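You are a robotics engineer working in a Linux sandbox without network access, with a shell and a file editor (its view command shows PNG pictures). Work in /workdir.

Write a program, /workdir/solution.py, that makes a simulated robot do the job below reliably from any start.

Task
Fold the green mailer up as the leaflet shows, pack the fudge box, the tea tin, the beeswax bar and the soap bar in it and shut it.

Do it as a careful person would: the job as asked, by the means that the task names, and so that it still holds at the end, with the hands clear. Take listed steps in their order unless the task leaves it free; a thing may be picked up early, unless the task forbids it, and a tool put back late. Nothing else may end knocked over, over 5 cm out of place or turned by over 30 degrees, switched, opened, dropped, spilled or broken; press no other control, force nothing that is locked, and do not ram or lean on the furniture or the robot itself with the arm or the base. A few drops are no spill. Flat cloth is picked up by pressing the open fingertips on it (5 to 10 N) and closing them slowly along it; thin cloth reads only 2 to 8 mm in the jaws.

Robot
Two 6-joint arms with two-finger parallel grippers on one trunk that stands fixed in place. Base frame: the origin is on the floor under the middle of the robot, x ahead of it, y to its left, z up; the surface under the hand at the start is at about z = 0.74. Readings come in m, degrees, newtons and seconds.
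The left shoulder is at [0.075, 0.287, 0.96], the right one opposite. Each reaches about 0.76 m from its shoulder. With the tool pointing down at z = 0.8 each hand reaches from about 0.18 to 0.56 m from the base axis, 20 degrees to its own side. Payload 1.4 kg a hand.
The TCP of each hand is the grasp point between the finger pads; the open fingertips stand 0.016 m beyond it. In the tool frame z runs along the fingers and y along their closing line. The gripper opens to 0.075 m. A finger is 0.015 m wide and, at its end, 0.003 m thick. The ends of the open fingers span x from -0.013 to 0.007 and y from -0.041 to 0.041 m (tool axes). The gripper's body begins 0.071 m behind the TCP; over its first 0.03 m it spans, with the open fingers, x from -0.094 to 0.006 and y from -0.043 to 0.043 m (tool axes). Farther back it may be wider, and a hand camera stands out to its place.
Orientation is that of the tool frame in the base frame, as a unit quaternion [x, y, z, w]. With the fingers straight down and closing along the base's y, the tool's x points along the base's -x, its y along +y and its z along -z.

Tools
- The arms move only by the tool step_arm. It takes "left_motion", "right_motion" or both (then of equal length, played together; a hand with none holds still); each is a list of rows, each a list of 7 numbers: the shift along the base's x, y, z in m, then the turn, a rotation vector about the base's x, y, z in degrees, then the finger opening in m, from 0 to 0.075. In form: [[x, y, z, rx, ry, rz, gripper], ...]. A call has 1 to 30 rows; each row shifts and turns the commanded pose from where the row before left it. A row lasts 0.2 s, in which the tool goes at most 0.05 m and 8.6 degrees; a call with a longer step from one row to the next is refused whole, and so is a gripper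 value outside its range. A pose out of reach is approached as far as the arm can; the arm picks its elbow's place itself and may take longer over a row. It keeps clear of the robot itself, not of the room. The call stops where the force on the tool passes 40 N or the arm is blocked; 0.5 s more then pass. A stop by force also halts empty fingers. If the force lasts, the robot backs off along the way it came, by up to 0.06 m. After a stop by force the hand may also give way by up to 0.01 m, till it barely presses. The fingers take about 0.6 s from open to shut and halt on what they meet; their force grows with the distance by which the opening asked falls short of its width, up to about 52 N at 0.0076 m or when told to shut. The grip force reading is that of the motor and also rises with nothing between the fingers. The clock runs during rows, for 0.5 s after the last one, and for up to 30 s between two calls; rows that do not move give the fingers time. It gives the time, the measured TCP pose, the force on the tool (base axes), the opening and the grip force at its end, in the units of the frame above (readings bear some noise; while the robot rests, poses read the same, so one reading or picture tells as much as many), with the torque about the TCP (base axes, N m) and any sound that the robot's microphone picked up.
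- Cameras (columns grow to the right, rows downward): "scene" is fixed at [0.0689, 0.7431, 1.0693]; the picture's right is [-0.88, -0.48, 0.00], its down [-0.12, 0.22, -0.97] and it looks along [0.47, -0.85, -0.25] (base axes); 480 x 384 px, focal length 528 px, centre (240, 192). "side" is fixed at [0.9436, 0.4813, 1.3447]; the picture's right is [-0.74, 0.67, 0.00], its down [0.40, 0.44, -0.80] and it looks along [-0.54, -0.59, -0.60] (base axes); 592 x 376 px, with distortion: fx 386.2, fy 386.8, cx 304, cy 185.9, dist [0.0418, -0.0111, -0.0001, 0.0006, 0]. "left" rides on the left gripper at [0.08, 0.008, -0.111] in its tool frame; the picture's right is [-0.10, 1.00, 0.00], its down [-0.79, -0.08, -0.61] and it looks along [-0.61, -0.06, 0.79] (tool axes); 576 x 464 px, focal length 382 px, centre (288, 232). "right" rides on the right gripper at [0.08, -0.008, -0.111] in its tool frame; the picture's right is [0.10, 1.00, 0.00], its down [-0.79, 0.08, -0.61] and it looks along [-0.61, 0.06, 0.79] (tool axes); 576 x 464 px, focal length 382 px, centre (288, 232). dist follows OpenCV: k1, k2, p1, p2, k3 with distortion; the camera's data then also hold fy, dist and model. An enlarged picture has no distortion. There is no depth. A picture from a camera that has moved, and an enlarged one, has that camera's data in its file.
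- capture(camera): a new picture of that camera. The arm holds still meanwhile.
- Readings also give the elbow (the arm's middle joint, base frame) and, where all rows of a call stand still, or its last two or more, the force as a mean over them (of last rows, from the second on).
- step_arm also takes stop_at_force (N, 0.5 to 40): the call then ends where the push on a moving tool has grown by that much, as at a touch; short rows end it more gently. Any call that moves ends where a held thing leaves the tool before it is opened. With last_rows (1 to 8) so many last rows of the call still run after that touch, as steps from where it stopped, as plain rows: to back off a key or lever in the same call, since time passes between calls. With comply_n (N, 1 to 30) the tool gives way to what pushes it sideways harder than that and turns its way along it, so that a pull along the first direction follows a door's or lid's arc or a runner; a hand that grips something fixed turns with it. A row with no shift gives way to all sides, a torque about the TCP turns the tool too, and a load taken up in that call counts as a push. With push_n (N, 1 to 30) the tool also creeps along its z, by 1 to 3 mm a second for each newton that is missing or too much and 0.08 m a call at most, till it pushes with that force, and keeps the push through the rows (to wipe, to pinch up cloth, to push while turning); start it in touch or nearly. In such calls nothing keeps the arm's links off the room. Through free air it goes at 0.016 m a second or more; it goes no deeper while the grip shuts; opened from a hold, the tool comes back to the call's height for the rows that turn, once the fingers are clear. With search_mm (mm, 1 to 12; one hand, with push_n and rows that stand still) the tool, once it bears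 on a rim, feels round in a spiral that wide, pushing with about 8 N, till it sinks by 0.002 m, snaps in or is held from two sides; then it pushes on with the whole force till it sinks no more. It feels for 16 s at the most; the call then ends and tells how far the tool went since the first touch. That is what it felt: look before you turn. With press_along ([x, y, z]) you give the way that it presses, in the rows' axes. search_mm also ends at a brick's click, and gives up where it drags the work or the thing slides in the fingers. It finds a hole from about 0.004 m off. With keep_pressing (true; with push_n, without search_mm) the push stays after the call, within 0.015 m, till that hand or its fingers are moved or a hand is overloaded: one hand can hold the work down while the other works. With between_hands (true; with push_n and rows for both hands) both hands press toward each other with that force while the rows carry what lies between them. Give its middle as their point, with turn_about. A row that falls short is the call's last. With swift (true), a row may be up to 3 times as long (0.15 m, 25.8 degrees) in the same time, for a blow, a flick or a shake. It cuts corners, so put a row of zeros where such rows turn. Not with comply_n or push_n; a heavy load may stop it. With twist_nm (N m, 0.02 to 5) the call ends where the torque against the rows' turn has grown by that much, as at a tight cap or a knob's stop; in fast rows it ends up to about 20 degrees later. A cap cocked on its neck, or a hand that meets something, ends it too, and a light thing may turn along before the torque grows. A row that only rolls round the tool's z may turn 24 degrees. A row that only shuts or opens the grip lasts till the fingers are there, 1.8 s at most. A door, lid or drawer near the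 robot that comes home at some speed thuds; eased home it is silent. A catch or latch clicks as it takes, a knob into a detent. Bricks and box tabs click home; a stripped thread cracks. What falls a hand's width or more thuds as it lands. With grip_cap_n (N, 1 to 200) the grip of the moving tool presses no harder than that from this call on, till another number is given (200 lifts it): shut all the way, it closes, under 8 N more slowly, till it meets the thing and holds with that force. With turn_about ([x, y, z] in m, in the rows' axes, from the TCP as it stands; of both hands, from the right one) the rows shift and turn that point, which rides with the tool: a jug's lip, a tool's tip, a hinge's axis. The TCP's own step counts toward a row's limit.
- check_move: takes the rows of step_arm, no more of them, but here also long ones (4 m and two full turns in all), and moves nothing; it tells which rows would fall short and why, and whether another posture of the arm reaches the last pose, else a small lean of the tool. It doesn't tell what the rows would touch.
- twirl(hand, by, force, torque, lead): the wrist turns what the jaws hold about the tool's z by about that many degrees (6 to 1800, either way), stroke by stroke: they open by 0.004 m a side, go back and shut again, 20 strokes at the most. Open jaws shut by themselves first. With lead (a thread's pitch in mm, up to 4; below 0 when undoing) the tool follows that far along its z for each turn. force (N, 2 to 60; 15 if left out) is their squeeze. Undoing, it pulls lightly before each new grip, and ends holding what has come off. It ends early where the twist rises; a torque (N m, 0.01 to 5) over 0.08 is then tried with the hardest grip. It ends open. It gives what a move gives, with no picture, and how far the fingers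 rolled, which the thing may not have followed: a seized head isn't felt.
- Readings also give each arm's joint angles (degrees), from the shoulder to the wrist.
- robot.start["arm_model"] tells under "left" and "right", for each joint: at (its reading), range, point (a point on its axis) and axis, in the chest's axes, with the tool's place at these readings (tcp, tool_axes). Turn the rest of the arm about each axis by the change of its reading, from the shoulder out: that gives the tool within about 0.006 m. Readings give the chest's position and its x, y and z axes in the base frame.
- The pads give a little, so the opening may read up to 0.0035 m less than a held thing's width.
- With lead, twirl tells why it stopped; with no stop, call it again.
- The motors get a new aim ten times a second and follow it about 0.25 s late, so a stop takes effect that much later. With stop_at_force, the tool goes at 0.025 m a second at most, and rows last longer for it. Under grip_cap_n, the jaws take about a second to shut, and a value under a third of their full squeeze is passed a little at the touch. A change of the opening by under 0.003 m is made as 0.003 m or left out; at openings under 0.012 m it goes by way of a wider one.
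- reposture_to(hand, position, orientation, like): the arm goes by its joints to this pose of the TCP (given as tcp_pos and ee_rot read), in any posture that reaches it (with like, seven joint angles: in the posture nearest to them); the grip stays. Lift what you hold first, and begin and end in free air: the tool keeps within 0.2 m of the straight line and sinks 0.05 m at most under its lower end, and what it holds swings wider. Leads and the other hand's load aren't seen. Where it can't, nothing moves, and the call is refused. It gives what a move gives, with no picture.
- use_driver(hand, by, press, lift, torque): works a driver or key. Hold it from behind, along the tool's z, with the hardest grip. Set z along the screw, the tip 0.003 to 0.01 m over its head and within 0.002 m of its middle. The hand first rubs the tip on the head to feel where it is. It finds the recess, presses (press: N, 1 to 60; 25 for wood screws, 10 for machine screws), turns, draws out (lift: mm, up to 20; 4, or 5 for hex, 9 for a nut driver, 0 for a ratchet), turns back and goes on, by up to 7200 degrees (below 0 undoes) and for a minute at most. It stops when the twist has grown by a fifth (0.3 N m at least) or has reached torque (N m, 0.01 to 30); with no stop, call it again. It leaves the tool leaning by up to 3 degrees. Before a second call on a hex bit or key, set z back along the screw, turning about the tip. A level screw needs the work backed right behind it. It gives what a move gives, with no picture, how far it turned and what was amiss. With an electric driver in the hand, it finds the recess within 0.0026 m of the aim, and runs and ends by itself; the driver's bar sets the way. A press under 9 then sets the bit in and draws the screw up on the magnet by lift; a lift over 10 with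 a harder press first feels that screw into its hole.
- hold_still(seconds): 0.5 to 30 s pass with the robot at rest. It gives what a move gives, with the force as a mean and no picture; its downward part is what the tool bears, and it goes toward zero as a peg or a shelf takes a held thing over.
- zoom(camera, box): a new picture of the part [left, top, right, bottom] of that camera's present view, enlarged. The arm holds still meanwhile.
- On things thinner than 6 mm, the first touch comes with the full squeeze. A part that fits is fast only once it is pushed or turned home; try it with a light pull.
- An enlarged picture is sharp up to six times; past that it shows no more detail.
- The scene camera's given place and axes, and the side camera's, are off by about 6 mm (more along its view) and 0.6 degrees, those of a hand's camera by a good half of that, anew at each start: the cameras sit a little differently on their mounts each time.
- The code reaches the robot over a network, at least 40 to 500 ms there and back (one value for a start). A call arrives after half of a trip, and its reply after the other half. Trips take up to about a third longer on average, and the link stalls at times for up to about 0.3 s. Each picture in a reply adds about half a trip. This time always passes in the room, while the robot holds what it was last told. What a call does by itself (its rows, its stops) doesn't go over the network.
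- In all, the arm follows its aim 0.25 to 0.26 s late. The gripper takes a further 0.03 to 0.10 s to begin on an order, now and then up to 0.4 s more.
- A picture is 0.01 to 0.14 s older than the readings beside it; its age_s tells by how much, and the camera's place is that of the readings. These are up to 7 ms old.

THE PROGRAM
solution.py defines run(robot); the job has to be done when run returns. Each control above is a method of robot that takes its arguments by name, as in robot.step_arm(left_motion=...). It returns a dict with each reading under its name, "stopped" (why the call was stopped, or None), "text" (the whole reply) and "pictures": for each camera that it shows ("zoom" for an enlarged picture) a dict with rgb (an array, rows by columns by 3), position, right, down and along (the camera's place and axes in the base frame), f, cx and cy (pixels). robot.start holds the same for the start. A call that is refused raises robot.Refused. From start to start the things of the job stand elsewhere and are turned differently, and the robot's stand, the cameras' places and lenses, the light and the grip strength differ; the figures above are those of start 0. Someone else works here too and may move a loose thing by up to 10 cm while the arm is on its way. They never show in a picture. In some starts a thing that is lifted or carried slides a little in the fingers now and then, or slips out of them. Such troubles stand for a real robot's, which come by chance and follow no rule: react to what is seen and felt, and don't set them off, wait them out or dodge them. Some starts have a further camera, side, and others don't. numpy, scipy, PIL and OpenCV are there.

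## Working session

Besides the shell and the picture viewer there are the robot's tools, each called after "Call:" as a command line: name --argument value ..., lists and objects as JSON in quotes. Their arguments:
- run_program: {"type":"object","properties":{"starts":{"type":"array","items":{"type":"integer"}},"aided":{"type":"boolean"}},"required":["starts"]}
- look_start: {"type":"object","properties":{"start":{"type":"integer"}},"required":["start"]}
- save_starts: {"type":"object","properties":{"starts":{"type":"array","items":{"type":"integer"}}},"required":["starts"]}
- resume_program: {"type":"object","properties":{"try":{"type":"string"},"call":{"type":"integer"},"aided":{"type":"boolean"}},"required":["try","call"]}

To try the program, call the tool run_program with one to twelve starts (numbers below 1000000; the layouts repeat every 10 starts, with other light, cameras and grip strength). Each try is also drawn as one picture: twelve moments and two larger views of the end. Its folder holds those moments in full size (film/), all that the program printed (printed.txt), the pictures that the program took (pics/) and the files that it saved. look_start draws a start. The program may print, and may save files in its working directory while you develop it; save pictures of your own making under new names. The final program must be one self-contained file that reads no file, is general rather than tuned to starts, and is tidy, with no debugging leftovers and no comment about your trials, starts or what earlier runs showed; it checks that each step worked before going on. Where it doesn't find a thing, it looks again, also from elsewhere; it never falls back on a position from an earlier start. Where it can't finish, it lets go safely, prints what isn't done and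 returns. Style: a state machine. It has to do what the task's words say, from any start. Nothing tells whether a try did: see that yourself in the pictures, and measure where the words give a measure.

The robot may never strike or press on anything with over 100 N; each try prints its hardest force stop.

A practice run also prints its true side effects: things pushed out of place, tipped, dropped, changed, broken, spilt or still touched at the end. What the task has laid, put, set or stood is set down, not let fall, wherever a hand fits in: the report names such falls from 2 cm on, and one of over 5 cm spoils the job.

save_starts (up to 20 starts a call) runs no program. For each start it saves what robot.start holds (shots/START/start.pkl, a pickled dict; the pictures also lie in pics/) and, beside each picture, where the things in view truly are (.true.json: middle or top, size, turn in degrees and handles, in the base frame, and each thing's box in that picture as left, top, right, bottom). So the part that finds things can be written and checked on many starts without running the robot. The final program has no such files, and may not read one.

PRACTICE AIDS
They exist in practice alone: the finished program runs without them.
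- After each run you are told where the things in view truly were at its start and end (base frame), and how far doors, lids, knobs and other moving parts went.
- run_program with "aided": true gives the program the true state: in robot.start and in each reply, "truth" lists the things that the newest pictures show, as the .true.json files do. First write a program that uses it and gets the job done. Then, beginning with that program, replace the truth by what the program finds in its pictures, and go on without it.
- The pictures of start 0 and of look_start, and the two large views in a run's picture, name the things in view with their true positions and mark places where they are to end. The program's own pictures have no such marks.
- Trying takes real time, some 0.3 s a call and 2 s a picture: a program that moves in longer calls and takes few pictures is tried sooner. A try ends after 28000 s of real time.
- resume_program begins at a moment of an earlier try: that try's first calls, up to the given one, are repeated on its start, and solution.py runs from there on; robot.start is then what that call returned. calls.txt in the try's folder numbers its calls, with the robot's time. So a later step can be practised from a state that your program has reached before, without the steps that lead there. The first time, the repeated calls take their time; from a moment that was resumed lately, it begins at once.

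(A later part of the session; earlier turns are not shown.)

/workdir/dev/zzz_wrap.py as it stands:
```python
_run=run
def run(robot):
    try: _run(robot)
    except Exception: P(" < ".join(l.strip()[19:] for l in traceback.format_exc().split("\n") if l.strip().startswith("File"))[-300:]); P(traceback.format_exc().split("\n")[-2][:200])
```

```bash
cd /workdir; ls; ls dev; wc -l dev/*.py; cat build.sh 2>/dev/null || cat dev/build.sh
```

```text
dev
dry
lg
log
mont.py
pics
runs
shots
solution.py
start0
a_math.py
b_arm.py
build.sh
c_mailer.py
cand.pkl
d_vision.py
e2.py
e4.py
e5.py
e6.py
e7.py
e_rig.py
f_calib.py
g_place.py
h_fold.py
i_goods.py
lib.py
log.txt
old
x_tmp.py
z_dev.py
zz_check.py
zz_dry.py
zzz_wrap.py
   98 dev/a_math.py
  172 dev/b_arm.py
  163 dev/c_mailer.py
  180 dev/d_vision.py
   30 dev/e2.py
   29 dev/e4.py
   14 dev/e5.py
   14 dev/e6.py
   12 dev/e7.py
  158 dev/e_rig.py
   86 dev/f_calib.py
   96 dev/g_place.py
  371 dev/h_fold.py
   50 dev/i_goods.py
    3 dev/lib.py
  107 dev/x_tmp.py
   80 dev/z_dev.py
   84 dev/zz_check.py
   30 dev/zz_dry.py
    4 dev/zzz_wrap.py
 1781 total
cd /workdir/dev; cat [a-y]_*.py z_dev.py "$@" zzz_wrap.py > ../solution.py
```

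```bash
cd /workdir/dev; cat a_math.py b_arm.py c_mailer.py
```

```text
from functools import cached_property

import cv2
import numpy as np
from scipy.optimize import least_squares
from scipy.spatial import cKDTree
from scipy.spatial.transform import Rotation

# ---------------------------------------------------------------- geometry

X, Y, Z = np.eye(3)
MM = 0.001
CUBE = np.array([(x, y, z) for x in (-1, 1) for y in (-1, 1) for z in (-1, 1)])


def vec(*values):
    return np.array(values, float)


def unit(v):
    return v / np.linalg.norm(v)


def rot(v):
    """Rotation matrix of a rotation vector in radians."""
    return cv2.Rodrigues(np.asarray(v, float))[0]


def turn(axis, degrees):
    return rot(np.asarray(axis, float) * np.radians(degrees))


def rotvec(matrix):
    return Rotation.from_matrix(matrix).as_rotvec()


def orthonormal(matrix):
    u, _, vt = np.linalg.svd(matrix)
    return u @ vt


def wrap(degrees):
    return (degrees + 180) % 360 - 180


def polar(degrees):
    return vec(np.cos(np.radians(degrees)), np.sin(np.radians(degrees)), 0)


def azimuth(v):
    return np.degrees(np.arctan2(v[1], v[0]))


def aim(heading, lean=0.0, bank=0.0):
    """Tool axes with the fingers' sloping edge toward `heading`.

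    The fingers point down, then forward by `lean` and to the left by `bank` (degrees).
    """
    return turn(Z, heading) @ turn(X, bank) @ turn(Y, -lean) @ np.diag([-1.0, 1.0, -1.0])


class Frame:
    """A rigid placement: an origin and axes (the columns of a matrix)."""

    def __init__(self, origin=(0, 0, 0), axes=np.eye(3)):
        self.origin, self.axes = np.array(origin, float), axes

    def __matmul__(self, other):
        if isinstance(other, Frame):
            return Frame(self @ other.origin, self.axes @ other.axes)
        return np.asarray(other) @ self.axes.T + self.origin

    def inverse(self):
        return Frame(-self.origin @ self.axes, self.axes.T)

    def shifted(self, by):
        return Frame(self.origin + by, self.axes)

    def nudged(self, step):
        """Shifted by step[:3] and turned about its origin by the rotation vector step[3:]."""
        return Frame(self.origin + step[:3], rot(step[3:]) @ self.axes)

    def minus(self, other):
        """The step that nudges `other` into this frame."""
        return np.r_[self.origin - other.origin, rotvec(self.axes @ other.axes.T)]

    def blend(self, other, share):
        return self.nudged(share * other.minus(self))

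    @property
    def yaw(self):
        return azimuth(self.axes[:, 0])


def swing(point, axis, degrees):
    """The motion that turns about a line."""
    axes = turn(axis, degrees)
    return Frame(point - axes @ point, axes)


# ---------------------------------------------------------------- the arms

SIDE = {"left": 1, "right": -1}
JOINTS = [0, 1, 3, 4, 5, 6]
TIP = Frame((0, 0, 0.016))
WRIST = vec(-0.044, 0, -0.182)
OPEN, SHUT = 0.075, 0.0
STIFFNESS = vec(80, 80, 80, 10, 10, 10)           # N m per radian, joint by joint
DRAG = np.radians([0.2, 0.8, 0.55, 0.33, 0.38, 0.48])  # how far a joint trails its command
FLEX = np.radians([0.06, 0.05, 0.1, 0.66, 0.6, 0.6])    # radians per N m, unseen by the readings
LINK_MASS = (1.2, 0.9, 0.6, 0.8)

# The arm's error terms and their spreads: joint zeros, sag, backlash, base and camera mount.
ZERO, SAG, LASH, BASE, MOUNT = (slice(6 * k, 6 * k + 6) for k in range(5))
ERROR_SPREAD = np.r_[np.radians([0.7, 0.7, 0.7, 3, 3, 3]), np.radians([0.01, 0.06, 0.1, 0.4, 0.3, 0.01]),
                     np.radians([0.1] * 6), [0.015] * 3, np.radians([0.8] * 3),
                     [0.003] * 3, np.radians([0.4] * 3)]


def finger_hulls(gap):
    """Convex pieces of the fingers and their rail, in the fingertip frame."""
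    sections = [(0.0, -0.006, 0.003), (-0.018, -0.022, 0.007), (-0.046, -0.05, 0.014),
                (-0.066, -0.094, 0.023), (-0.088, -0.094, 0.023)]
    hulls = [[(x, side * (gap / 2 + y), z) for z, back, thick in pair for x in (0.006, back) for y in (0, thick)]
             for side in (1, -1) for pair in zip(sections, sections[1:])]
    hulls.append([(x, y, z) for x in (0.008, -0.096) for y in (-0.05, 0.05) for z in (-0.074, -0.106)])
    return np.array(hulls)


class Arm:
    """One arm: its kinematics as read, and the errors that lie between reading and truth."""

    def __init__(self, name, start):
        model, chest = start["arm_model"][name], vec(*start["chest position"])
        self.name, self.side = name, SIDE[name]
        self.at = np.radians(model["at"])[JOINTS]
        self.range = np.radians(model["range"])[JOINTS]
        self.points = np.array(model["point"])[JOINTS] + chest
        self.axes = np.array([unit(a) for a in np.array(model["axis"])[JOINTS]])
        self.rest = Frame(model["tcp"] + chest, orthonormal(np.array(model["tool_axes"]).T)) @ TIP
        self.error = np.zeros(30)
        self.read(start)
        self.mount = self.reading.inverse() @ camera_frame(start["pictures"][name])
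        self.lose_track()
        self.sense, self.trim, self.drag = np.zeros(6), np.zeros(6), DRAG.copy()
        self.doubt = np.tile(np.diag(np.radians([0.4, 0.2]) ** 2), (6, 1, 1))
        self.grip = self.gap

    def lose_track(self):
        """Take the readings for the command, which is not known exactly."""
        self.sent, self.command, self.wanted = self.reading, self.q.copy(), self.q.copy()
        self.load, self.lost = np.zeros(6), True

    def read(self, reply):
        name = self.name
        self.reading = Frame(reply[name + "_tcp_pos"], Rotation.from_quat(reply[name + "_ee_rot"]).as_matrix()) @ TIP
        self.q = self.solve(self.reading, np.radians(reply[name + "_joint angles"])[JOINTS])[0]
        self.gap = reply[name + "_finger_gap"]

    def chain(self, q):
        """The fingertip frame, and each joint's point and axis, at joint angles q."""
        axes, shift = np.eye(3), np.zeros(3)
        points, lines = np.empty((6, 3)), np.empty((6, 3))
        for j, (line, point, angle) in enumerate(zip(self.axes, self.points, q - self.at)):
            points[j], lines[j] = axes @ point + shift, axes @ line
            axes = axes @ rot(line * angle)
            shift = points[j] - axes @ point
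        return Frame(shift, axes) @ self.rest, points, lines

    def jacobian(self, q):
        tip, points, lines = self.chain(q)
        return tip, np.vstack([np.cross(lines, tip.origin - points).T, lines.T])

    def solve(self, goal, q, offset=0.0):
        """Joint angles for a fingertip frame, and by how much they miss it (m); at a joint's end the turn gives way."""
        weight, (low, high) = vec(1, 1, 1, 0.05, 0.05, 0.05), self.range.T + offset + [[0.01], [-0.01]]
        for _ in range(40):
            tip, jacobian = self.jacobian(q)
            miss, jacobian = goal.minus(tip) * weight, jacobian * weight[:, None]
            slope = miss @ jacobian
            jacobian = jacobian * ~((q <= low) & (slope < 0) | (q >= high) & (slope > 0))
            step = np.linalg.solve(jacobian.T @ jacobian + 1e-6 * np.eye(6), miss @ jacobian)
            if np.abs(step).max() < 2e-5:
                break
            q = np.clip(q + step * min(1, 0.4 / np.abs(step).max()), low, high)
        return q, np.linalg.norm(miss)

    def gravity(self, q):
        tip, points, lines = self.chain(q)
        centres = [points[1:3].mean(0), points[2:4].mean(0), points[4], tip @ vec(-0.044, 0, -0.116)]
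        weights = 9.8 * np.array(LINK_MASS)[:, None] * (np.arange(6) <= np.array([[1], [2], [3], [5]]))
        arms = np.array(centres)[:, None] - points
        return (weights * (arms[..., 0] * lines[:, 1] - arms[..., 1] * lines[:, 0])).sum(0)

    def footing(self, error):
        axes = rot(error[BASE][3:])
        return Frame(self.points[0] - axes @ self.points[0] + error[BASE][:3], axes)

    def true_tip(self, q, lag, error, torque=None):
        torque = self.gravity(q) if torque is None else torque
        bent = q + error[ZERO] + error[SAG] * torque + error[LASH] * np.tanh(lag / 0.002)
        return self.footing(error) @ self.chain(bent)[0]

    def true_mount(self, error):
        return self.mount.nudged(error[MOUNT])

    @property
    def tip(self):
        """Where the fingertips truly are."""
        return self.true_tip(self.q - self.flex(self.q, self.load), self.command - self.q, self.error)

    @property
    def goal(self):
        """Where the fingertips are meant to be."""
        return self.true_tip(self.wanted - self.flex(self.wanted, self.load), np.zeros(6), self.error)

    @property
    def push(self):
        """The force that the fingertips exert, judged by how far the joints stay behind."""
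        levers = self.jacobian(self.q)[1][:3].T / STIFFNESS[:, None]
        return self.load[:3] + np.linalg.lstsq(levers, self.wanted - self.q, rcond=None)[0]

    def hulls(self):
        """Convex pieces that hold the whole arm."""
        tip, (_, shoulder, elbow, knuckle, motor, _) = self.tip, self.chain(self.q)[1]
        wrist, palm, eye = tip @ np.array([WRIST, (-0.044, 0, -0.125), self.mount.origin])
        limbs = [(shoulder, elbow, 0.06), (elbow, knuckle, 0.06), (knuckle, wrist, 0.04), (wrist, palm, 0.032),
                 (wrist, wrist + 0.07 * unit(motor - wrist), 0.034), (palm, eye, 0.007), (eye, eye, 0.025)]
        return [*(tip @ finger_hulls(self.gap)), *(np.r_[a + r * CUBE, b + r * CUBE] for a, b, r in limbs)]

    def flex(self, q, load):
        """How far the links bend back behind the joints' readings under a load."""
        return FLEX * (load @ self.jacobian(q)[1]) if load.any() else 0

    def angles_for(self, goal, near=None, load=np.zeros(6)):
        """The joint readings that put the fingertips truly at `goal`, and the miss (m)."""
        near = self.wanted if near is None else near
        offset = self.error[ZERO] + self.error[SAG] * self.gravity(near)
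        q, miss = self.solve(self.footing(self.error).inverse() @ goal, near + offset, offset)
        return q - self.error[ZERO] - self.error[SAG] * self.gravity(q - offset) + self.flex(q, load), miss

    def learn(self):
        """In free air: revise each joint's offset and drag from where it has come to rest."""
        short = self.wanted - self.q
        for j, sense in enumerate(self.sense):
            doubt, cause = self.doubt[j] + np.diag(np.radians([0.1, 0.05]) ** 2), vec(1, sense)
            gain = doubt @ cause / (cause @ doubt @ cause + np.radians(0.12) ** 2)
            self.doubt[j] = doubt - np.outer(gain, cause @ doubt)
            self.trim[j], self.drag[j] = (self.trim[j], self.drag[j]) + gain * np.clip(short[j], -0.015, 0.015)
        self.drag = np.clip(self.drag, 0.3 * DRAG, 2 * DRAG)
        self.sense = np.where(np.abs(short) > 0.001, np.sign(short), self.sense)

    def outreach(self, frame):
        """The frame, tilted away from the shoulder as far as the arm needs to reach it in comfort."""
        axis = np.cross(unit((frame.origin - self.points[0]) * vec(1, 1, 0)), Z)
        tilted = [Frame(frame.origin, turn(axis, tilt) @ frame.axes) for tilt in range(0, 52, 3)]
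        return max(tilted, key=lambda option: min(self.slack(option), 8))

    def posture(self, goal):
        """As angles_for, whatever the arm's present posture."""
        bearing = -self.side * azimuth(goal @ WRIST - self.points[0])
        seeds = [np.radians([bearing, 40, 80, 50, yaw, roll]) for yaw in (45, 90, 135) for roll in (-80, 0, 80)]
        return self.angles_for(goal, max(seeds, key=lambda q: np.trace(self.chain(q)[0].axes.T @ goal.axes)))

    def slack(self, goal):
        """The least distance of a joint from its end at `goal` (degrees); negative if out of reach."""
        q, miss = self.posture(goal)
        if miss > 0.0002:
            return -1000 * miss
        return np.degrees(min(np.abs(q[:, None] - self.range).min(), q[2] - np.radians(50)))


# ---------------------------------------------------------------- the mailer
# Its frame: the origin under the middle of the floor, x to its right side, y toward the lid.

TABLE = 0.74
CARD = 2.9 * MM
FRONT_Y, BACK_Y, SIDE_X, EAR_X, WALL = -0.0665, 0.0665, 0.1083, 0.105, 0.0632
LID_Y, TUCK_Y, WING_X, INNER = 0.1297, 0.259, 0.0972, 0.0607
CREASE_STIFFNESS = {"front": 1.0, "back": 1.0, "lid": 0.92, "tuck": 0.87, "ear": 0.27, "side": 0.65, "wing": 0.58}


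def springback(angle):
    """Where a crease comes to rest after it was bent to `angle`."""
    return max(0.565 * (angle - 8), 0)


def resistance(kind, angle, most=0):
    """The moment that holds a crease at `angle` when it has been bent to `most` before."""
    return CREASE_STIFFNESS[kind] * np.radians(max(angle - springback(max(angle, most)), 0))


def mirrored(half):
    return half + [(-x, y) for x, y in half[::-1] if x]


def panel_table():
    """Each panel's name, parent, a point of its crease, the way it extends, and its outline (mm)."""
    panels = [
        ("floor", None, (0, 0), (0, 1), mirrored([(108.3, -66.5), (108.3, 66.5)])),
        ("front", "floor", (0, -66.5), (0, -1), mirrored(
            [(0, -118.5), (4, -119.3), (7.8, -121.7), (10.2, -125.3), (11, -129.5), (105.3, -129.5), (105.3, -66.5)])),
        ("back", "floor", (0, 66.5), (0, 1), mirrored([(105.3, 66.5), (105.3, 129.7)])),
        ("lid", "back", (0, 129.7), (0, 1), mirrored([(97.2, 129.7), (97.2, 259.3)])),
        ("tuck", "lid", (0, 259.3), (0, 1), mirrored(
            [(92, 259.3), (92, 296), (90.5, 303.5), (86, 310), (79.5, 314.3), (72, 315.8)]))]
    ear = [(105.3, 69.5), (163.5, 69.5), (166.5, 72.5), (166.5, 112), (143, 124.5), (105.3, 126.8)]
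    wing = [(97.2, 131.4), (104, 132.5), (112, 136.5), (120, 142.3), (128, 150.5), (135, 159.5),
            (150.3, 187), (150.3, 234), (97.2, 252.8)]
    for hand, s in SIDE.items():
        for name, parent, crease, outline in (
                ("front ear", "front", (105.3, -66.5), [(x, -y) for x, y in ear]),
                ("back ear", "back", (105.3, 66.5), ear),
                ("outer", "floor", (108.3, 0), [(108.3, -68), (171.4, -68), (171.4, 68), (108.3, 68)]),
                ("top", hand + " outer", (171.4, 0), [(171.4, -64.5), (177.8, -64.2), (177.8, 64.2), (171.4, 64.5)]),
                ("inner", hand + " top", (177.8, 0), [(177.8, -64.2), (238.5, -61), (238.5, 61), (177.8, 64.2)]),
                ("wing", "lid", (97.2, 129.7), wing)):
            panels.append((f"{hand} {name}", parent, (-s * crease[0], crease[1]), (-s, 0), [(-s * x, y) for x, y in outline]))
    return panels


class Pattern:
    """The die-cut shape: which panel lies where, and points along all edges."""
    CELL, CORNER, SPACING = 0.25 * MM, vec(-0.26, -0.15), 2 * MM

    def __init__(self):
        table = panel_table()
        self.names = [row[0] for row in table]
        self.parent = [self.names.index(row[1]) if row[1] else -1 for row in table]
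        self.crease = np.array([(x * MM, y * MM, CARD / 2) for _, _, (x, y), _, _ in table])
        self.axis = np.array([np.cross(vec(*row[3], 0), Z) for row in table])
        self.outlines = [np.array(row[4]) * MM for row in table]
        self.moves_with = np.eye(len(table), dtype=bool)
        for k, parent in enumerate(self.parent[1:], 1):
            self.moves_with[k] |= self.moves_with[parent]
        slots = [np.array([(99.3, 20.8), (104, 20.8), (104, 48.3), (99.3, 48.3)]) * [a * MM, b * MM]
                 for a in (1, -1) for b in (1, -1)]
        loops = [(k, loop, k) for k, loop in enumerate(self.outlines)] + [(0, loop, -1) for loop in slots]
        self.map = np.zeros((1920, 2080), np.uint8)
        for _, loop, fill in loops:
            corners = np.int32(np.round(((loop - self.CORNER) / self.CELL - 0.5) * 16))
            cv2.fillPoly(self.map, [corners], fill + 1, shift=4)
        rows = []
        for k, loop, fill in loops:
            following = np.roll(loop, -1, 0)
            winding = np.sign(np.sum(loop[:, 0] * following[:, 1] - loop[:, 1] * following[:, 0]))
            for a, b in zip(loop, following):
                count = int(np.ceil(np.linalg.norm(b - a) / self.SPACING))
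                out = unit(vec(b[1] - a[1], a[0] - b[0])) * (winding if fill >= 0 else -winding)
                rows += [(*(a + (b - a) * (i + 0.5) / count), *out, k) for i in range(count)]
        rows = np.array(rows)
        self.edge, self.outward, self.owner = rows[:, :2], rows[:, 2:4], rows[:, 4].astype(int)
        self.neighbour = self.panel_at(self.edge + 0.6 * MM * self.outward)
        self.tree = cKDTree(self.edge[::4])

    def distance(self, xy):
        """How far points lie beside the flat blank."""
        return np.where(self.panel_at(xy) < 0, self.tree.query(xy, distance_upper_bound=0.2)[0], 0)

    def panel_at(self, xy):
        """The panel's index at points of the flat blank, -1 beside it."""
        cell = np.clip((xy - self.CORNER) / self.CELL, 0, vec(2079, 1919)).astype(int)
        return self.map[cell[..., 1], cell[..., 0]].astype(int) - 1


PATTERN = Pattern()


class Mailer:
    """The mailer's place and the angles of its creases (degrees; 90 is folded)."""

    def __init__(self, frame, angles=None):
        self.frame = frame
        self.angles = dict.fromkeys(PATTERN.names, 0.0) | (angles or {})

    def bent(self, angles):
        return Mailer(self.frame, self.angles | angles)

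    def rocked(self, degrees):
        """With the floor tilted up about the back crease by that much."""
        hinge, axes = self.frame @ vec(0, BACK_Y, 0), turn(Z, self.frame.yaw)
        level = Frame(vec(*hinge[:2], TABLE) - axes @ vec(0, BACK_Y, 0), axes)
        return Mailer(level @ swing(vec(0, BACK_Y, CARD / 2), X, -degrees), self.angles)

    @property
    def tilt(self):
        return np.degrees(np.arcsin(self.frame.axes[2, 1]))

    def panels(self):
        """For each panel, the motion that takes its flat place to its place in the room."""
        frames = [self.frame]
        for k, name in enumerate(PATTERN.names[1:], 1):
            frames.append(frames[PATTERN.parent[k]] @ swing(PATTERN.crease[k], PATTERN.axis[k], self.angles[name]))
        return frames

    def panel(self, name):
        return self.panels()[PATTERN.names.index(name)]

    def flap(self, name, angle=None):
        """A flap's frame, at its own angle or another: x along its crease, y out across it, z off its inner face.

        Flaps that mirror each other get frames that do, so some of these are left-handed.
        """
        k = PATTERN.names.index(name)
        out = np.cross(Z, PATTERN.axis[k])
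        along = X if out[1] else -Y if "front" in name else Y
        lying = Frame(PATTERN.crease[k], np.c_[along, out, Z])
        return self.bent({} if angle is None else {name: angle}).panel(name) @ lying

    def corners(self):
        return np.concatenate([frame @ np.c_[outline, np.zeros(len(outline))]
                               for frame, outline in zip(self.panels(), PATTERN.outlines)])

    def visible_edges(self, eye):
        """Edge points of the faces seen from `eye`: places, outward directions, tangents and panels."""
        frames = self.panels()
        origins, axes = np.array([f.origin for f in frames]), np.array([f.axes for f in frames])
        eyes = np.einsum("kji,kj->ki", axes, eye - origins)
        facing = eyes[:, 2] > CARD / 2
        keep = (PATTERN.neighbour < 0) | (facing[PATTERN.neighbour] != facing[PATTERN.owner])
        owner, outward = PATTERN.owner[keep], PATTERN.outward[keep]
        local = np.c_[PATTERN.edge[keep], CARD * facing[owner]]
        points = np.einsum("nij,nj->ni", axes[owner], local) + origins[owner]
        sight = points - eye
        seen = np.abs((sight * axes[owner, :, 2]).sum(1)) > 0.1 * np.linalg.norm(sight, axis=1)
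        for k in range(len(frames)):
            rays = sight @ axes[k]
            share = (CARD / 2 - eyes[k, 2]) / np.where(np.abs(rays[:, 2]) < 1e-9, 1e-9, rays[:, 2])
            hit = PATTERN.panel_at(eyes[k, :2] + share[:, None] * rays[:, :2]) == k
            seen &= ~(hit & (share > 0) & (share < 0.998) & (owner != k))
        plane = axes[owner[seen], :, :2]
        return (points[seen], np.einsum("nij,nj->ni", plane, outward[seen]),
                np.einsum("nij,nj->ni", plane, outward[seen][:, ::-1] * [-1, 1]), owner[seen])
```

```bash
cd /workdir/dev; cat d_vision.py e_rig.py
```

```text
# ---------------------------------------------------------------- seeing

def camera_frame(picture):
    return Frame(picture["position"], orthonormal(np.c_[picture["right"], picture["down"], picture["along"]]))


class View:
    """A picture, the camera's place, and how well that place is known (m, radians)."""

    def __init__(self, picture, frame, spread):
        self.rgb, self.f, self.centre = picture["rgb"], picture["f"], vec(picture["cx"], picture["cy"])
        self.frame, self.spread = frame, np.repeat(spread, 3)
        self.hidden = np.zeros(self.rgb.shape[:2], np.uint8)
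        colours = self.rgb.astype(np.float32)
        self.green = cv2.GaussianBlur(colours[..., 1] - np.maximum(colours[..., 0], colours[..., 2]), (0, 0), 0.7)

    def project(self, points):
        local = self.frame.inverse() @ points
        return local[..., :2] / np.maximum(local[..., 2:], 0.005) * self.f + self.centre

    def on_plane(self, pixels, height):
        rays = np.c_[(np.atleast_2d(pixels) - self.centre) / self.f, np.ones(len(np.atleast_2d(pixels)))] @ self.frame.axes.T
        return self.frame.origin + rays * (height - self.frame.origin[2]) / np.minimum(rays[:, 2:], -1e-3)

    def sample(self, image, points):
        """The image's values at a grid of points in the room, and where they are in sight."""
        x, y = np.float32(np.moveaxis(self.project(points) - 0.5, -1, 0))
        seen = cv2.remap(1 - self.hidden, x, y, cv2.INTER_NEAREST) > 0
        return cv2.remap(image, x, y, cv2.INTER_LINEAR), seen

    def hide(self, hulls, margin):
        mask = np.zeros_like(self.hidden)
        for hull in hulls:
            if ((self.frame.inverse() @ hull)[:, 2] > 0.005).any():
                cv2.fillConvexPoly(mask, cv2.convexHull(np.int32(np.clip(self.project(hull), -9999, 9999))), 1)
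        self.hidden |= cv2.dilate(mask, cv2.getStructuringElement(cv2.MORPH_ELLIPSE, (2 * margin + 1,) * 2))

    @cached_property
    def green_edges(self):
        """Points where green ends, with the directions that lead out of it."""
        box = np.ones((7, 7), np.uint8)
        high, low = cv2.dilate(self.green, box), cv2.erode(self.green, box)
        excess = self.green - (high + np.minimum(low, 0)) / 2
        inside = np.uint8((excess > 0) & (high > 12) & (self.green > 3))
        rim = inside > cv2.erode(inside, cv2.getStructuringElement(cv2.MORPH_CROSS, (3, 3)))
        rim &= (low < 0.3 * high) & (self.hidden == 0)
        y, x = np.nonzero(rim[3:-3, 3:-3])
        y, x = y + 3, x + 3
        slope = np.c_[cv2.Sobel(self.green, cv2.CV_32F, 1, 0)[y, x], cv2.Sobel(self.green, cv2.CV_32F, 0, 1)[y, x]] / 8
        steep = np.linalg.norm(slope, axis=1) + 1e-6
        out = -slope / steep[:, None]
        return np.c_[x, y] + 0.5 + out * np.clip(excess[y, x] / steep, -1, 1.2)[:, None], out


COARSE = (30, 20, 12, 8, 5, 3, 2, 1.5, 1, 1, 1)
FINE = COARSE[3:]


def edge_terms(view, mailer, scale):
    """Match a view's green edges with the mailer's: weights, misses and their slopes by each unknown."""
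    pixels, normals = view.green_edges
    points, outward, tangent, owner = mailer.visible_edges(view.frame.origin)
    spots = view.project(points)
    along = view.project(points + 1e-4 * tangent) - spots
    length = np.linalg.norm(along, axis=1, keepdims=True) + 1e-12
    across = along[:, ::-1] * [-1, 1] / length
    across *= np.sign(((view.project(points + 1e-4 * outward) - spots) * across).sum(1))[:, None]
    stress = 2 * max(scale, 5)
    k = cKDTree(np.c_[spots, across * stress]).query(np.c_[pixels, normals * stress])[1]
    points, across, offset = points[k], across[k], pixels - spots[k]
    miss = (offset * across).sum(1)
    aside = np.maximum(np.abs((offset * along[k] / length[k]).sum(1)) - length[k, 0] * PATTERN.SPACING / 2e-4, 0)
    weight = ((normals * across).sum(1) > 0.7) / (1 + (miss ** 2 + aside ** 2) / (1.5 * scale) ** 2) ** 2
    local = view.frame.inverse() @ points
    depth = np.maximum(local[:, 2:], 0.005)
    slope = np.c_[across / depth, -(across * local[:, :2]).sum(1, keepdims=True) / depth ** 2] @ view.frame.axes.T * view.f
    creases = [np.cross(f.axes @ axis, points - f @ crease)
               for f, axis, crease in zip(mailer.panels(), PATTERN.axis, PATTERN.crease)]
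    by_angles = np.einsum("kni,ni->nk", np.array(creases), slope) * PATTERN.moves_with[owner[k]]
    by_mailer = np.c_[slope, np.cross(points - mailer.frame.origin, slope), by_angles]
    return weight, miss, by_mailer, -np.c_[slope, np.cross(points - view.frame.origin, slope)]


def fit(views, mailer, place=(1e-6,) * 6, creases=None, scales=FINE):
    """Adjust the mailer and the views' cameras, each within its spread, till the edges agree.

    Returns the mailer, the share of edges explained in each view, and the information matrix.
    """
    first, frames, names = mailer, [v.frame for v in views], PATTERN.names
    own = 6 + len(names)
    spread = np.r_[place, np.radians([(creases or {}).get(n, 1e-4) for n in names]), *[v.spread for v in views]]
    for scale in scales:
        information, shares = np.zeros((len(spread),) * 2), []
        pull = -np.r_[mailer.frame.minus(first.frame), np.radians([mailer.angles[n] - first.angles[n] for n in names]),
                      *[v.frame.minus(f) for v, f in zip(views, frames)]] / spread ** 2
        for i, view in enumerate(views):
            weight, miss, by_mailer, by_camera = edge_terms(view, mailer, scale)
            shares.append(weight.sum() / max(len(weight), 100))
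            columns = np.r_[:own, own + 6 * i:own + 6 * i + 6]
            slopes = np.c_[by_mailer, by_camera]
            weighted = slopes.T * weight / (8 * scale ** 2)
            information[np.ix_(columns, columns)] += weighted @ slopes
            pull[columns] += weighted @ miss
        step = spread * np.linalg.solve(information * spread * spread[:, None] + np.eye(len(spread)), pull * spread)
        mailer = Mailer(mailer.frame.nudged(step[:6]),
                        {n: mailer.angles[n] + d for n, d in zip(names, np.degrees(step[6:own]))})
        for view, nudge in zip(views, step[own:].reshape(-1, 6)):
            view.frame = view.frame.nudged(nudge)
    return mailer, shares, information


def refit(views, mailer, doubts=(), rocking=False):
    """Fit the mailer anew, trying several angles for the creases in doubt; also the share of edges explained."""
    frames = [view.frame for view in views]
    place = (0.015, 0.015, 0.01, 0.1, 0.02, 0.1) if rocking else (0.015, 0.015, 0.0005, 0.003, 0.003, 0.1)
    creases = {name: 15 if name in doubts else 4 for name in PATTERN.names[1:]}

    def attempt(guess):
        for view, frame in zip(views, frames):
            view.frame = frame
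        found, shares, _ = fit(views, guess, place, creases, COARSE)
        return found, np.mean(shares)

    guesses = [mailer.rocked(0), mailer.rocked(mailer.angles["back"])] if rocking else [mailer]
    best = max(map(attempt, guesses), key=lambda result: result[1])
    for name in doubts:
        others = [attempt(best[0].bent({name: mailer.angles[name] + step})) for step in (-50, -25, 25)]
        best = max(best, *others, key=lambda result: result[1])
    return attempt(best[0])


def table_grid(cell):
    """Points of the table's plane in front of the robot; rows run along y."""
    x, y = np.meshgrid(np.arange(-0.1, 1.0, cell), np.arange(-0.75, 0.75, cell))
    return np.stack([x, y, np.full_like(x, TABLE + CARD)], -1)


def search_blank(views):
    """The flat blank's rough place, and the share of it that the views bear out."""
    cell = 0.005
    grid = table_grid(cell)
    votes, counts = np.zeros(grid.shape[:2], np.float32), 1e-6
    for view in views:
        colours = view.rgb.astype(np.float32)
        wood = colours[..., 0] - colours[..., 2] > 0.15 * colours[..., 0] + 8
        vote, seen = view.sample(np.where(view.green > 10, 1, np.where(wood, -1, 0)).astype(np.float32), grid)
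        votes, counts = votes + vote * seen, counts + np.abs(vote) * seen
    votes = np.float32(votes / np.maximum(counts, 1))
    offsets = np.stack(np.meshgrid(*[np.arange(-70, 71) * cell] * 2), -1)
    best = (-np.inf, None)
    for yaw in range(-180, 180, 3):
        shape = np.float32(PATTERN.panel_at(offsets @ turn(Z, yaw)[:2, :2]) >= 0)
        _, score, _, (column, row) = cv2.minMaxLoc(cv2.filter2D(votes, -1, shape / shape.sum(), borderType=cv2.BORDER_CONSTANT))
        if score > best[0]:
            best = (score, Frame((*grid[row, column, :2], TABLE), turn(Z, yaw)))
    return Mailer(best[1]), best[0]


def fingertip_marks(gap):
    return np.array([(0.0055, side * (gap / 2 + 0.0012), 0) for side in (1, -1)])


def find_fingertips(view, expected):
    """The pixels of the two fingertips' ends, or None where they do not stand out."""
    light, found = view.rgb.max(2).astype(np.float32), []
    for x, y in np.int32(expected):
        patch = cv2.resize(light[y - 32:y + 40, x - 32:x + 32], None, fx=4, fy=4, interpolation=cv2.INTER_LINEAR)
        dark, bright = np.percentile(patch, 4), np.percentile(patch, 55)
        solid = cv2.morphologyEx(np.uint8(patch < (dark + bright) / 2), cv2.MORPH_OPEN, np.ones((9, 9), np.uint8))
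        _, labels, stats, _ = cv2.connectedComponentsWithStats(solid)
        if bright < dark + 50 or len(stats) < 2:
            return None
        rows, columns = np.nonzero(labels == 1 + np.argmax(stats[1:, cv2.CC_STAT_AREA]))
        end = columns[rows < rows.min() + 12]
        if rows.min() < 4 or np.ptp(end) > 56:
            return None
        found.append((x - 32 + (end.mean() + 0.5) / 4, y - 32 + rows.min() / 4))
    return np.array(found)


# ---------------------------------------------------------------- the robot

JOINT_STEP = np.radians([5, 5, 6, 8, 8, 8])


class Trouble(Exception):
    """A step did not work."""


class Stop:
    """A point on a hand's way: the fingertips' frame, their opening, and the force they should exert."""

    def __init__(self, frame, grip=None, force=(0, 0, 0), torque=(0, 0, 0)):
        self.frame = Frame(frame.origin, frame.axes * [1, np.sign(np.linalg.det(frame.axes)), 1])
        self.grip, self.load = grip, np.r_[force, torque].astype(float)


class Rig:
    """Moves the arms by their true fingertip frames, and takes pictures with corrected cameras."""

    def __init__(self, robot):
        self.robot = robot
        self.arms = {name: Arm(name, robot.start) for name in SIDE}
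        self.left, self.right = self.arms.values()
        self.fixed = {name: {k: v for k, v in picture.items() if k != "rgb"} | {"size": picture["rgb"].shape[1::-1]}
                      for name, picture in robot.start["pictures"].items() if name not in SIDE}
        self.corrections = {name: np.zeros(6) for name in self.fixed}
        self.clicks = 0

    def other(self, arm):
        return self.right if arm is self.left else self.left

    def absorb(self, reply):
        self.clicks += sum(line.count("click") for line in reply["text"].splitlines() if line.startswith("heard"))
        for arm in self.arms.values():
            arm.read(reply)

    def row(self, arm):
        """The rows that take the arm's command to what is wanted now."""
        jacobian = arm.jacobian(arm.wanted)[1]
        command = arm.wanted + arm.trim + arm.drag * arm.sense + jacobian.T @ arm.load / STIFFNESS
        arm.command = np.clip(command, arm.range[:, 0] + 0.005, arm.range[:, 1] - 0.005)
        frame = arm.chain(arm.command)[0]
        step = (frame @ TIP.inverse()).minus(arm.sent @ TIP.inverse())
        arm.sent = frame
        return np.r_[step[:3], np.degrees(step[3:]), arm.grip]

    def send(self, rows, **options):
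        """Play rows (for each hand a list of equal length), splitting steps that are too long."""
        played = {name: [] for name in rows}
        for steps in zip(*rows.values()):
            parts = int(max(max(np.linalg.norm(s[:3]) / 0.048, np.linalg.norm(s[3:6]) / 8.4) for s in steps)) + 1
            for name, step in zip(rows, steps):
                played[name] += [[*map(float, step[:6] / parts), float(step[6])]] * parts
        for i in range(0, len(next(iter(played.values()))), 30):
            reply = self.robot.step_arm(**{name + "_motion": r[i:i + 30] for name, r in played.items()}, **options)
            self.absorb(reply)
            if reply["stopped"] or "out of reach" in reply["text"]:
                for name in rows:
                    self.arms[name].lose_track()
                raise Trouble(f"the arm stopped short: {reply['stopped'] or 'out of reach'}")

    def move(self, ways, speed=0.15, rest=1, **options):
        """Take each arm through its stops; the arms pass their stops together. `speed` is in m/s."""
        ways = {arm: way if isinstance(way, list) else [way] for arm, way in ways.items()}
        plans = {arm: [] for arm in ways}
        lasts = {arm: Stop(arm.goal, arm.grip, *arm.load.reshape(2, 3)) for arm in ways}
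        for stops in zip(*ways.values()):
            count = 1
            for last, stop in zip(lasts.values(), stops):
                step = stop.frame.minus(last.frame)
                length = max(np.linalg.norm(step[:3]), 0.2 * np.linalg.norm(step[3:]), 0.003 * np.linalg.norm(stop.load - last.load))
                length = max(length, abs(stop.grip - last.grip) / 2 if stop.grip and last.grip else 0)
                count = max(count, int(np.ceil(length / (0.2 * speed) - 0.05)))
            for arm, stop in zip(ways, stops):
                last, plan = lasts[arm], plans[arm]
                grip = last.grip if stop.grip is None else stop.grip
                for share in np.arange(1, count + 1) / count:
                    load = last.load + share * (stop.load - last.load)
                    q, miss = arm.angles_for(last.frame.blend(stop.frame, share), plan[-1][0] if plan else None, load)
                    if miss > 0.012 and share == 1:
                        raise Trouble(f"the {arm.name} hand cannot reach {stop.frame.origin.round(3)}")
                    plan.append((q, last.grip + share * (grip - last.grip) if grip and last.grip else grip, load))
                lasts[arm] = Stop(stop.frame, grip, *stop.load.reshape(2, 3))
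        self.play(plans, rest, **options)

    def travel(self, stops, rest=0):
        """Swing each arm to a stop through free air, joint by joint."""
        ends = {arm: arm.posture(stop.frame) for arm, stop in stops.items()}
        if any(miss > 0.008 for _, miss in ends.values()):
            raise Trouble("a hand cannot reach its place")
        count = 1 + int(max(np.abs((q - arm.wanted) / JOINT_STEP).max() for arm, (q, _) in ends.items()))
        self.play({arm: [(q, arm.grip if stops[arm].grip is None else stops[arm].grip, np.zeros(6))
                         for q in np.linspace(arm.wanted, end, count + 1)[1:]] for arm, (end, _) in ends.items()}, rest)

    def play(self, plans, rest, **options):
        """Run through each arm's joint angles, openings and loads, and stay for `rest` rows."""
        rows = {}
        for arm, plan in plans.items():
            rows[arm.name] = []
            for q, arm.grip, arm.load in plan + plan[-1:] * rest:
                arm.sense = np.clip(arm.sense + (q - arm.wanted) / 0.004, -1, 1)
                arm.wanted = q
                rows[arm.name].append(self.row(arm))
        self.send(rows, **options)

    def resume(self, arm):
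        """In free air: give the arm its place outright, so that later steps start from a known command."""
        arm.sent, arm.lost = arm.chain(arm.wanted)[0], False
        tcp = arm.sent @ TIP.inverse()
        self.absorb(self.robot.reposture_to(
            hand=arm.name, position=tcp.origin.tolist(), orientation=Rotation.from_matrix(tcp.axes).as_quat().tolist(),
            like=np.degrees(np.insert(arm.wanted, 2, 0)).tolist()))

    def settle(self, *arms, within=0.001):
        """In free air: correct the commands till the fingertips are where they are wanted."""
        for _ in range(4):
            rows = {}
            for arm in arms:
                miss = arm.tip.minus(arm.goal)
                if np.linalg.norm(miss[:3]) > within or np.linalg.norm(miss[3:]) > 15 * within:
                    arm.learn()
                    rows[arm.name] = [self.row(arm), self.row(arm)]
            if not rows:
                return
            self.send(rows)

    def grip(self, arm, opening, **options):
        arm.grip = opening
        self.send({arm.name: [self.row(arm)] * 1}, **options)

    def look(self, arm):
        """A view from the arm's own camera; it notes the joints, for learning the arm's errors."""
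        picture = self.robot.capture(camera=arm.name)["pictures"][arm.name]
        arm.q = arm.solve(camera_frame(picture) @ arm.mount.inverse(), arm.q)[0]
        view = View(picture, arm.tip @ arm.true_mount(arm.error), (0.0015, np.radians(0.3)))
        view.q, view.lag, view.gap = arm.q.copy(), arm.command - arm.q, arm.gap
        view.hide(arm.tip @ finger_hulls(arm.gap), 16)
        view.hide(self.other(arm).hulls(), 6)
        return view

    def watch(self, name, points=None):
        """A view from a fixed camera, enlarged to hold `points`."""
        camera = self.fixed[name]
        frame = camera_frame(camera).nudged(self.corrections[name])
        box = np.r_[0, 0, camera["size"]]
        if points is not None:
            local = frame.inverse() @ points
            pixels = local[:, :2] / np.maximum(local[:, 2:], 0.05) * camera["f"] + [camera["cx"], camera["cy"]]
            low, high = np.maximum(pixels.min(0) - 8, 0), np.minimum(pixels.max(0) + 8, camera["size"])
            if (high - low > 20).all():
                box = np.r_[low, high]
        picture = self.robot.zoom(camera=name, box=[int(b) for b in box])["pictures"]["zoom"]
        view = View(picture, frame, (0.001, np.radians(0.1)))
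        view.hide(self.left.hulls() + self.right.hulls(), 6)
        return view
```

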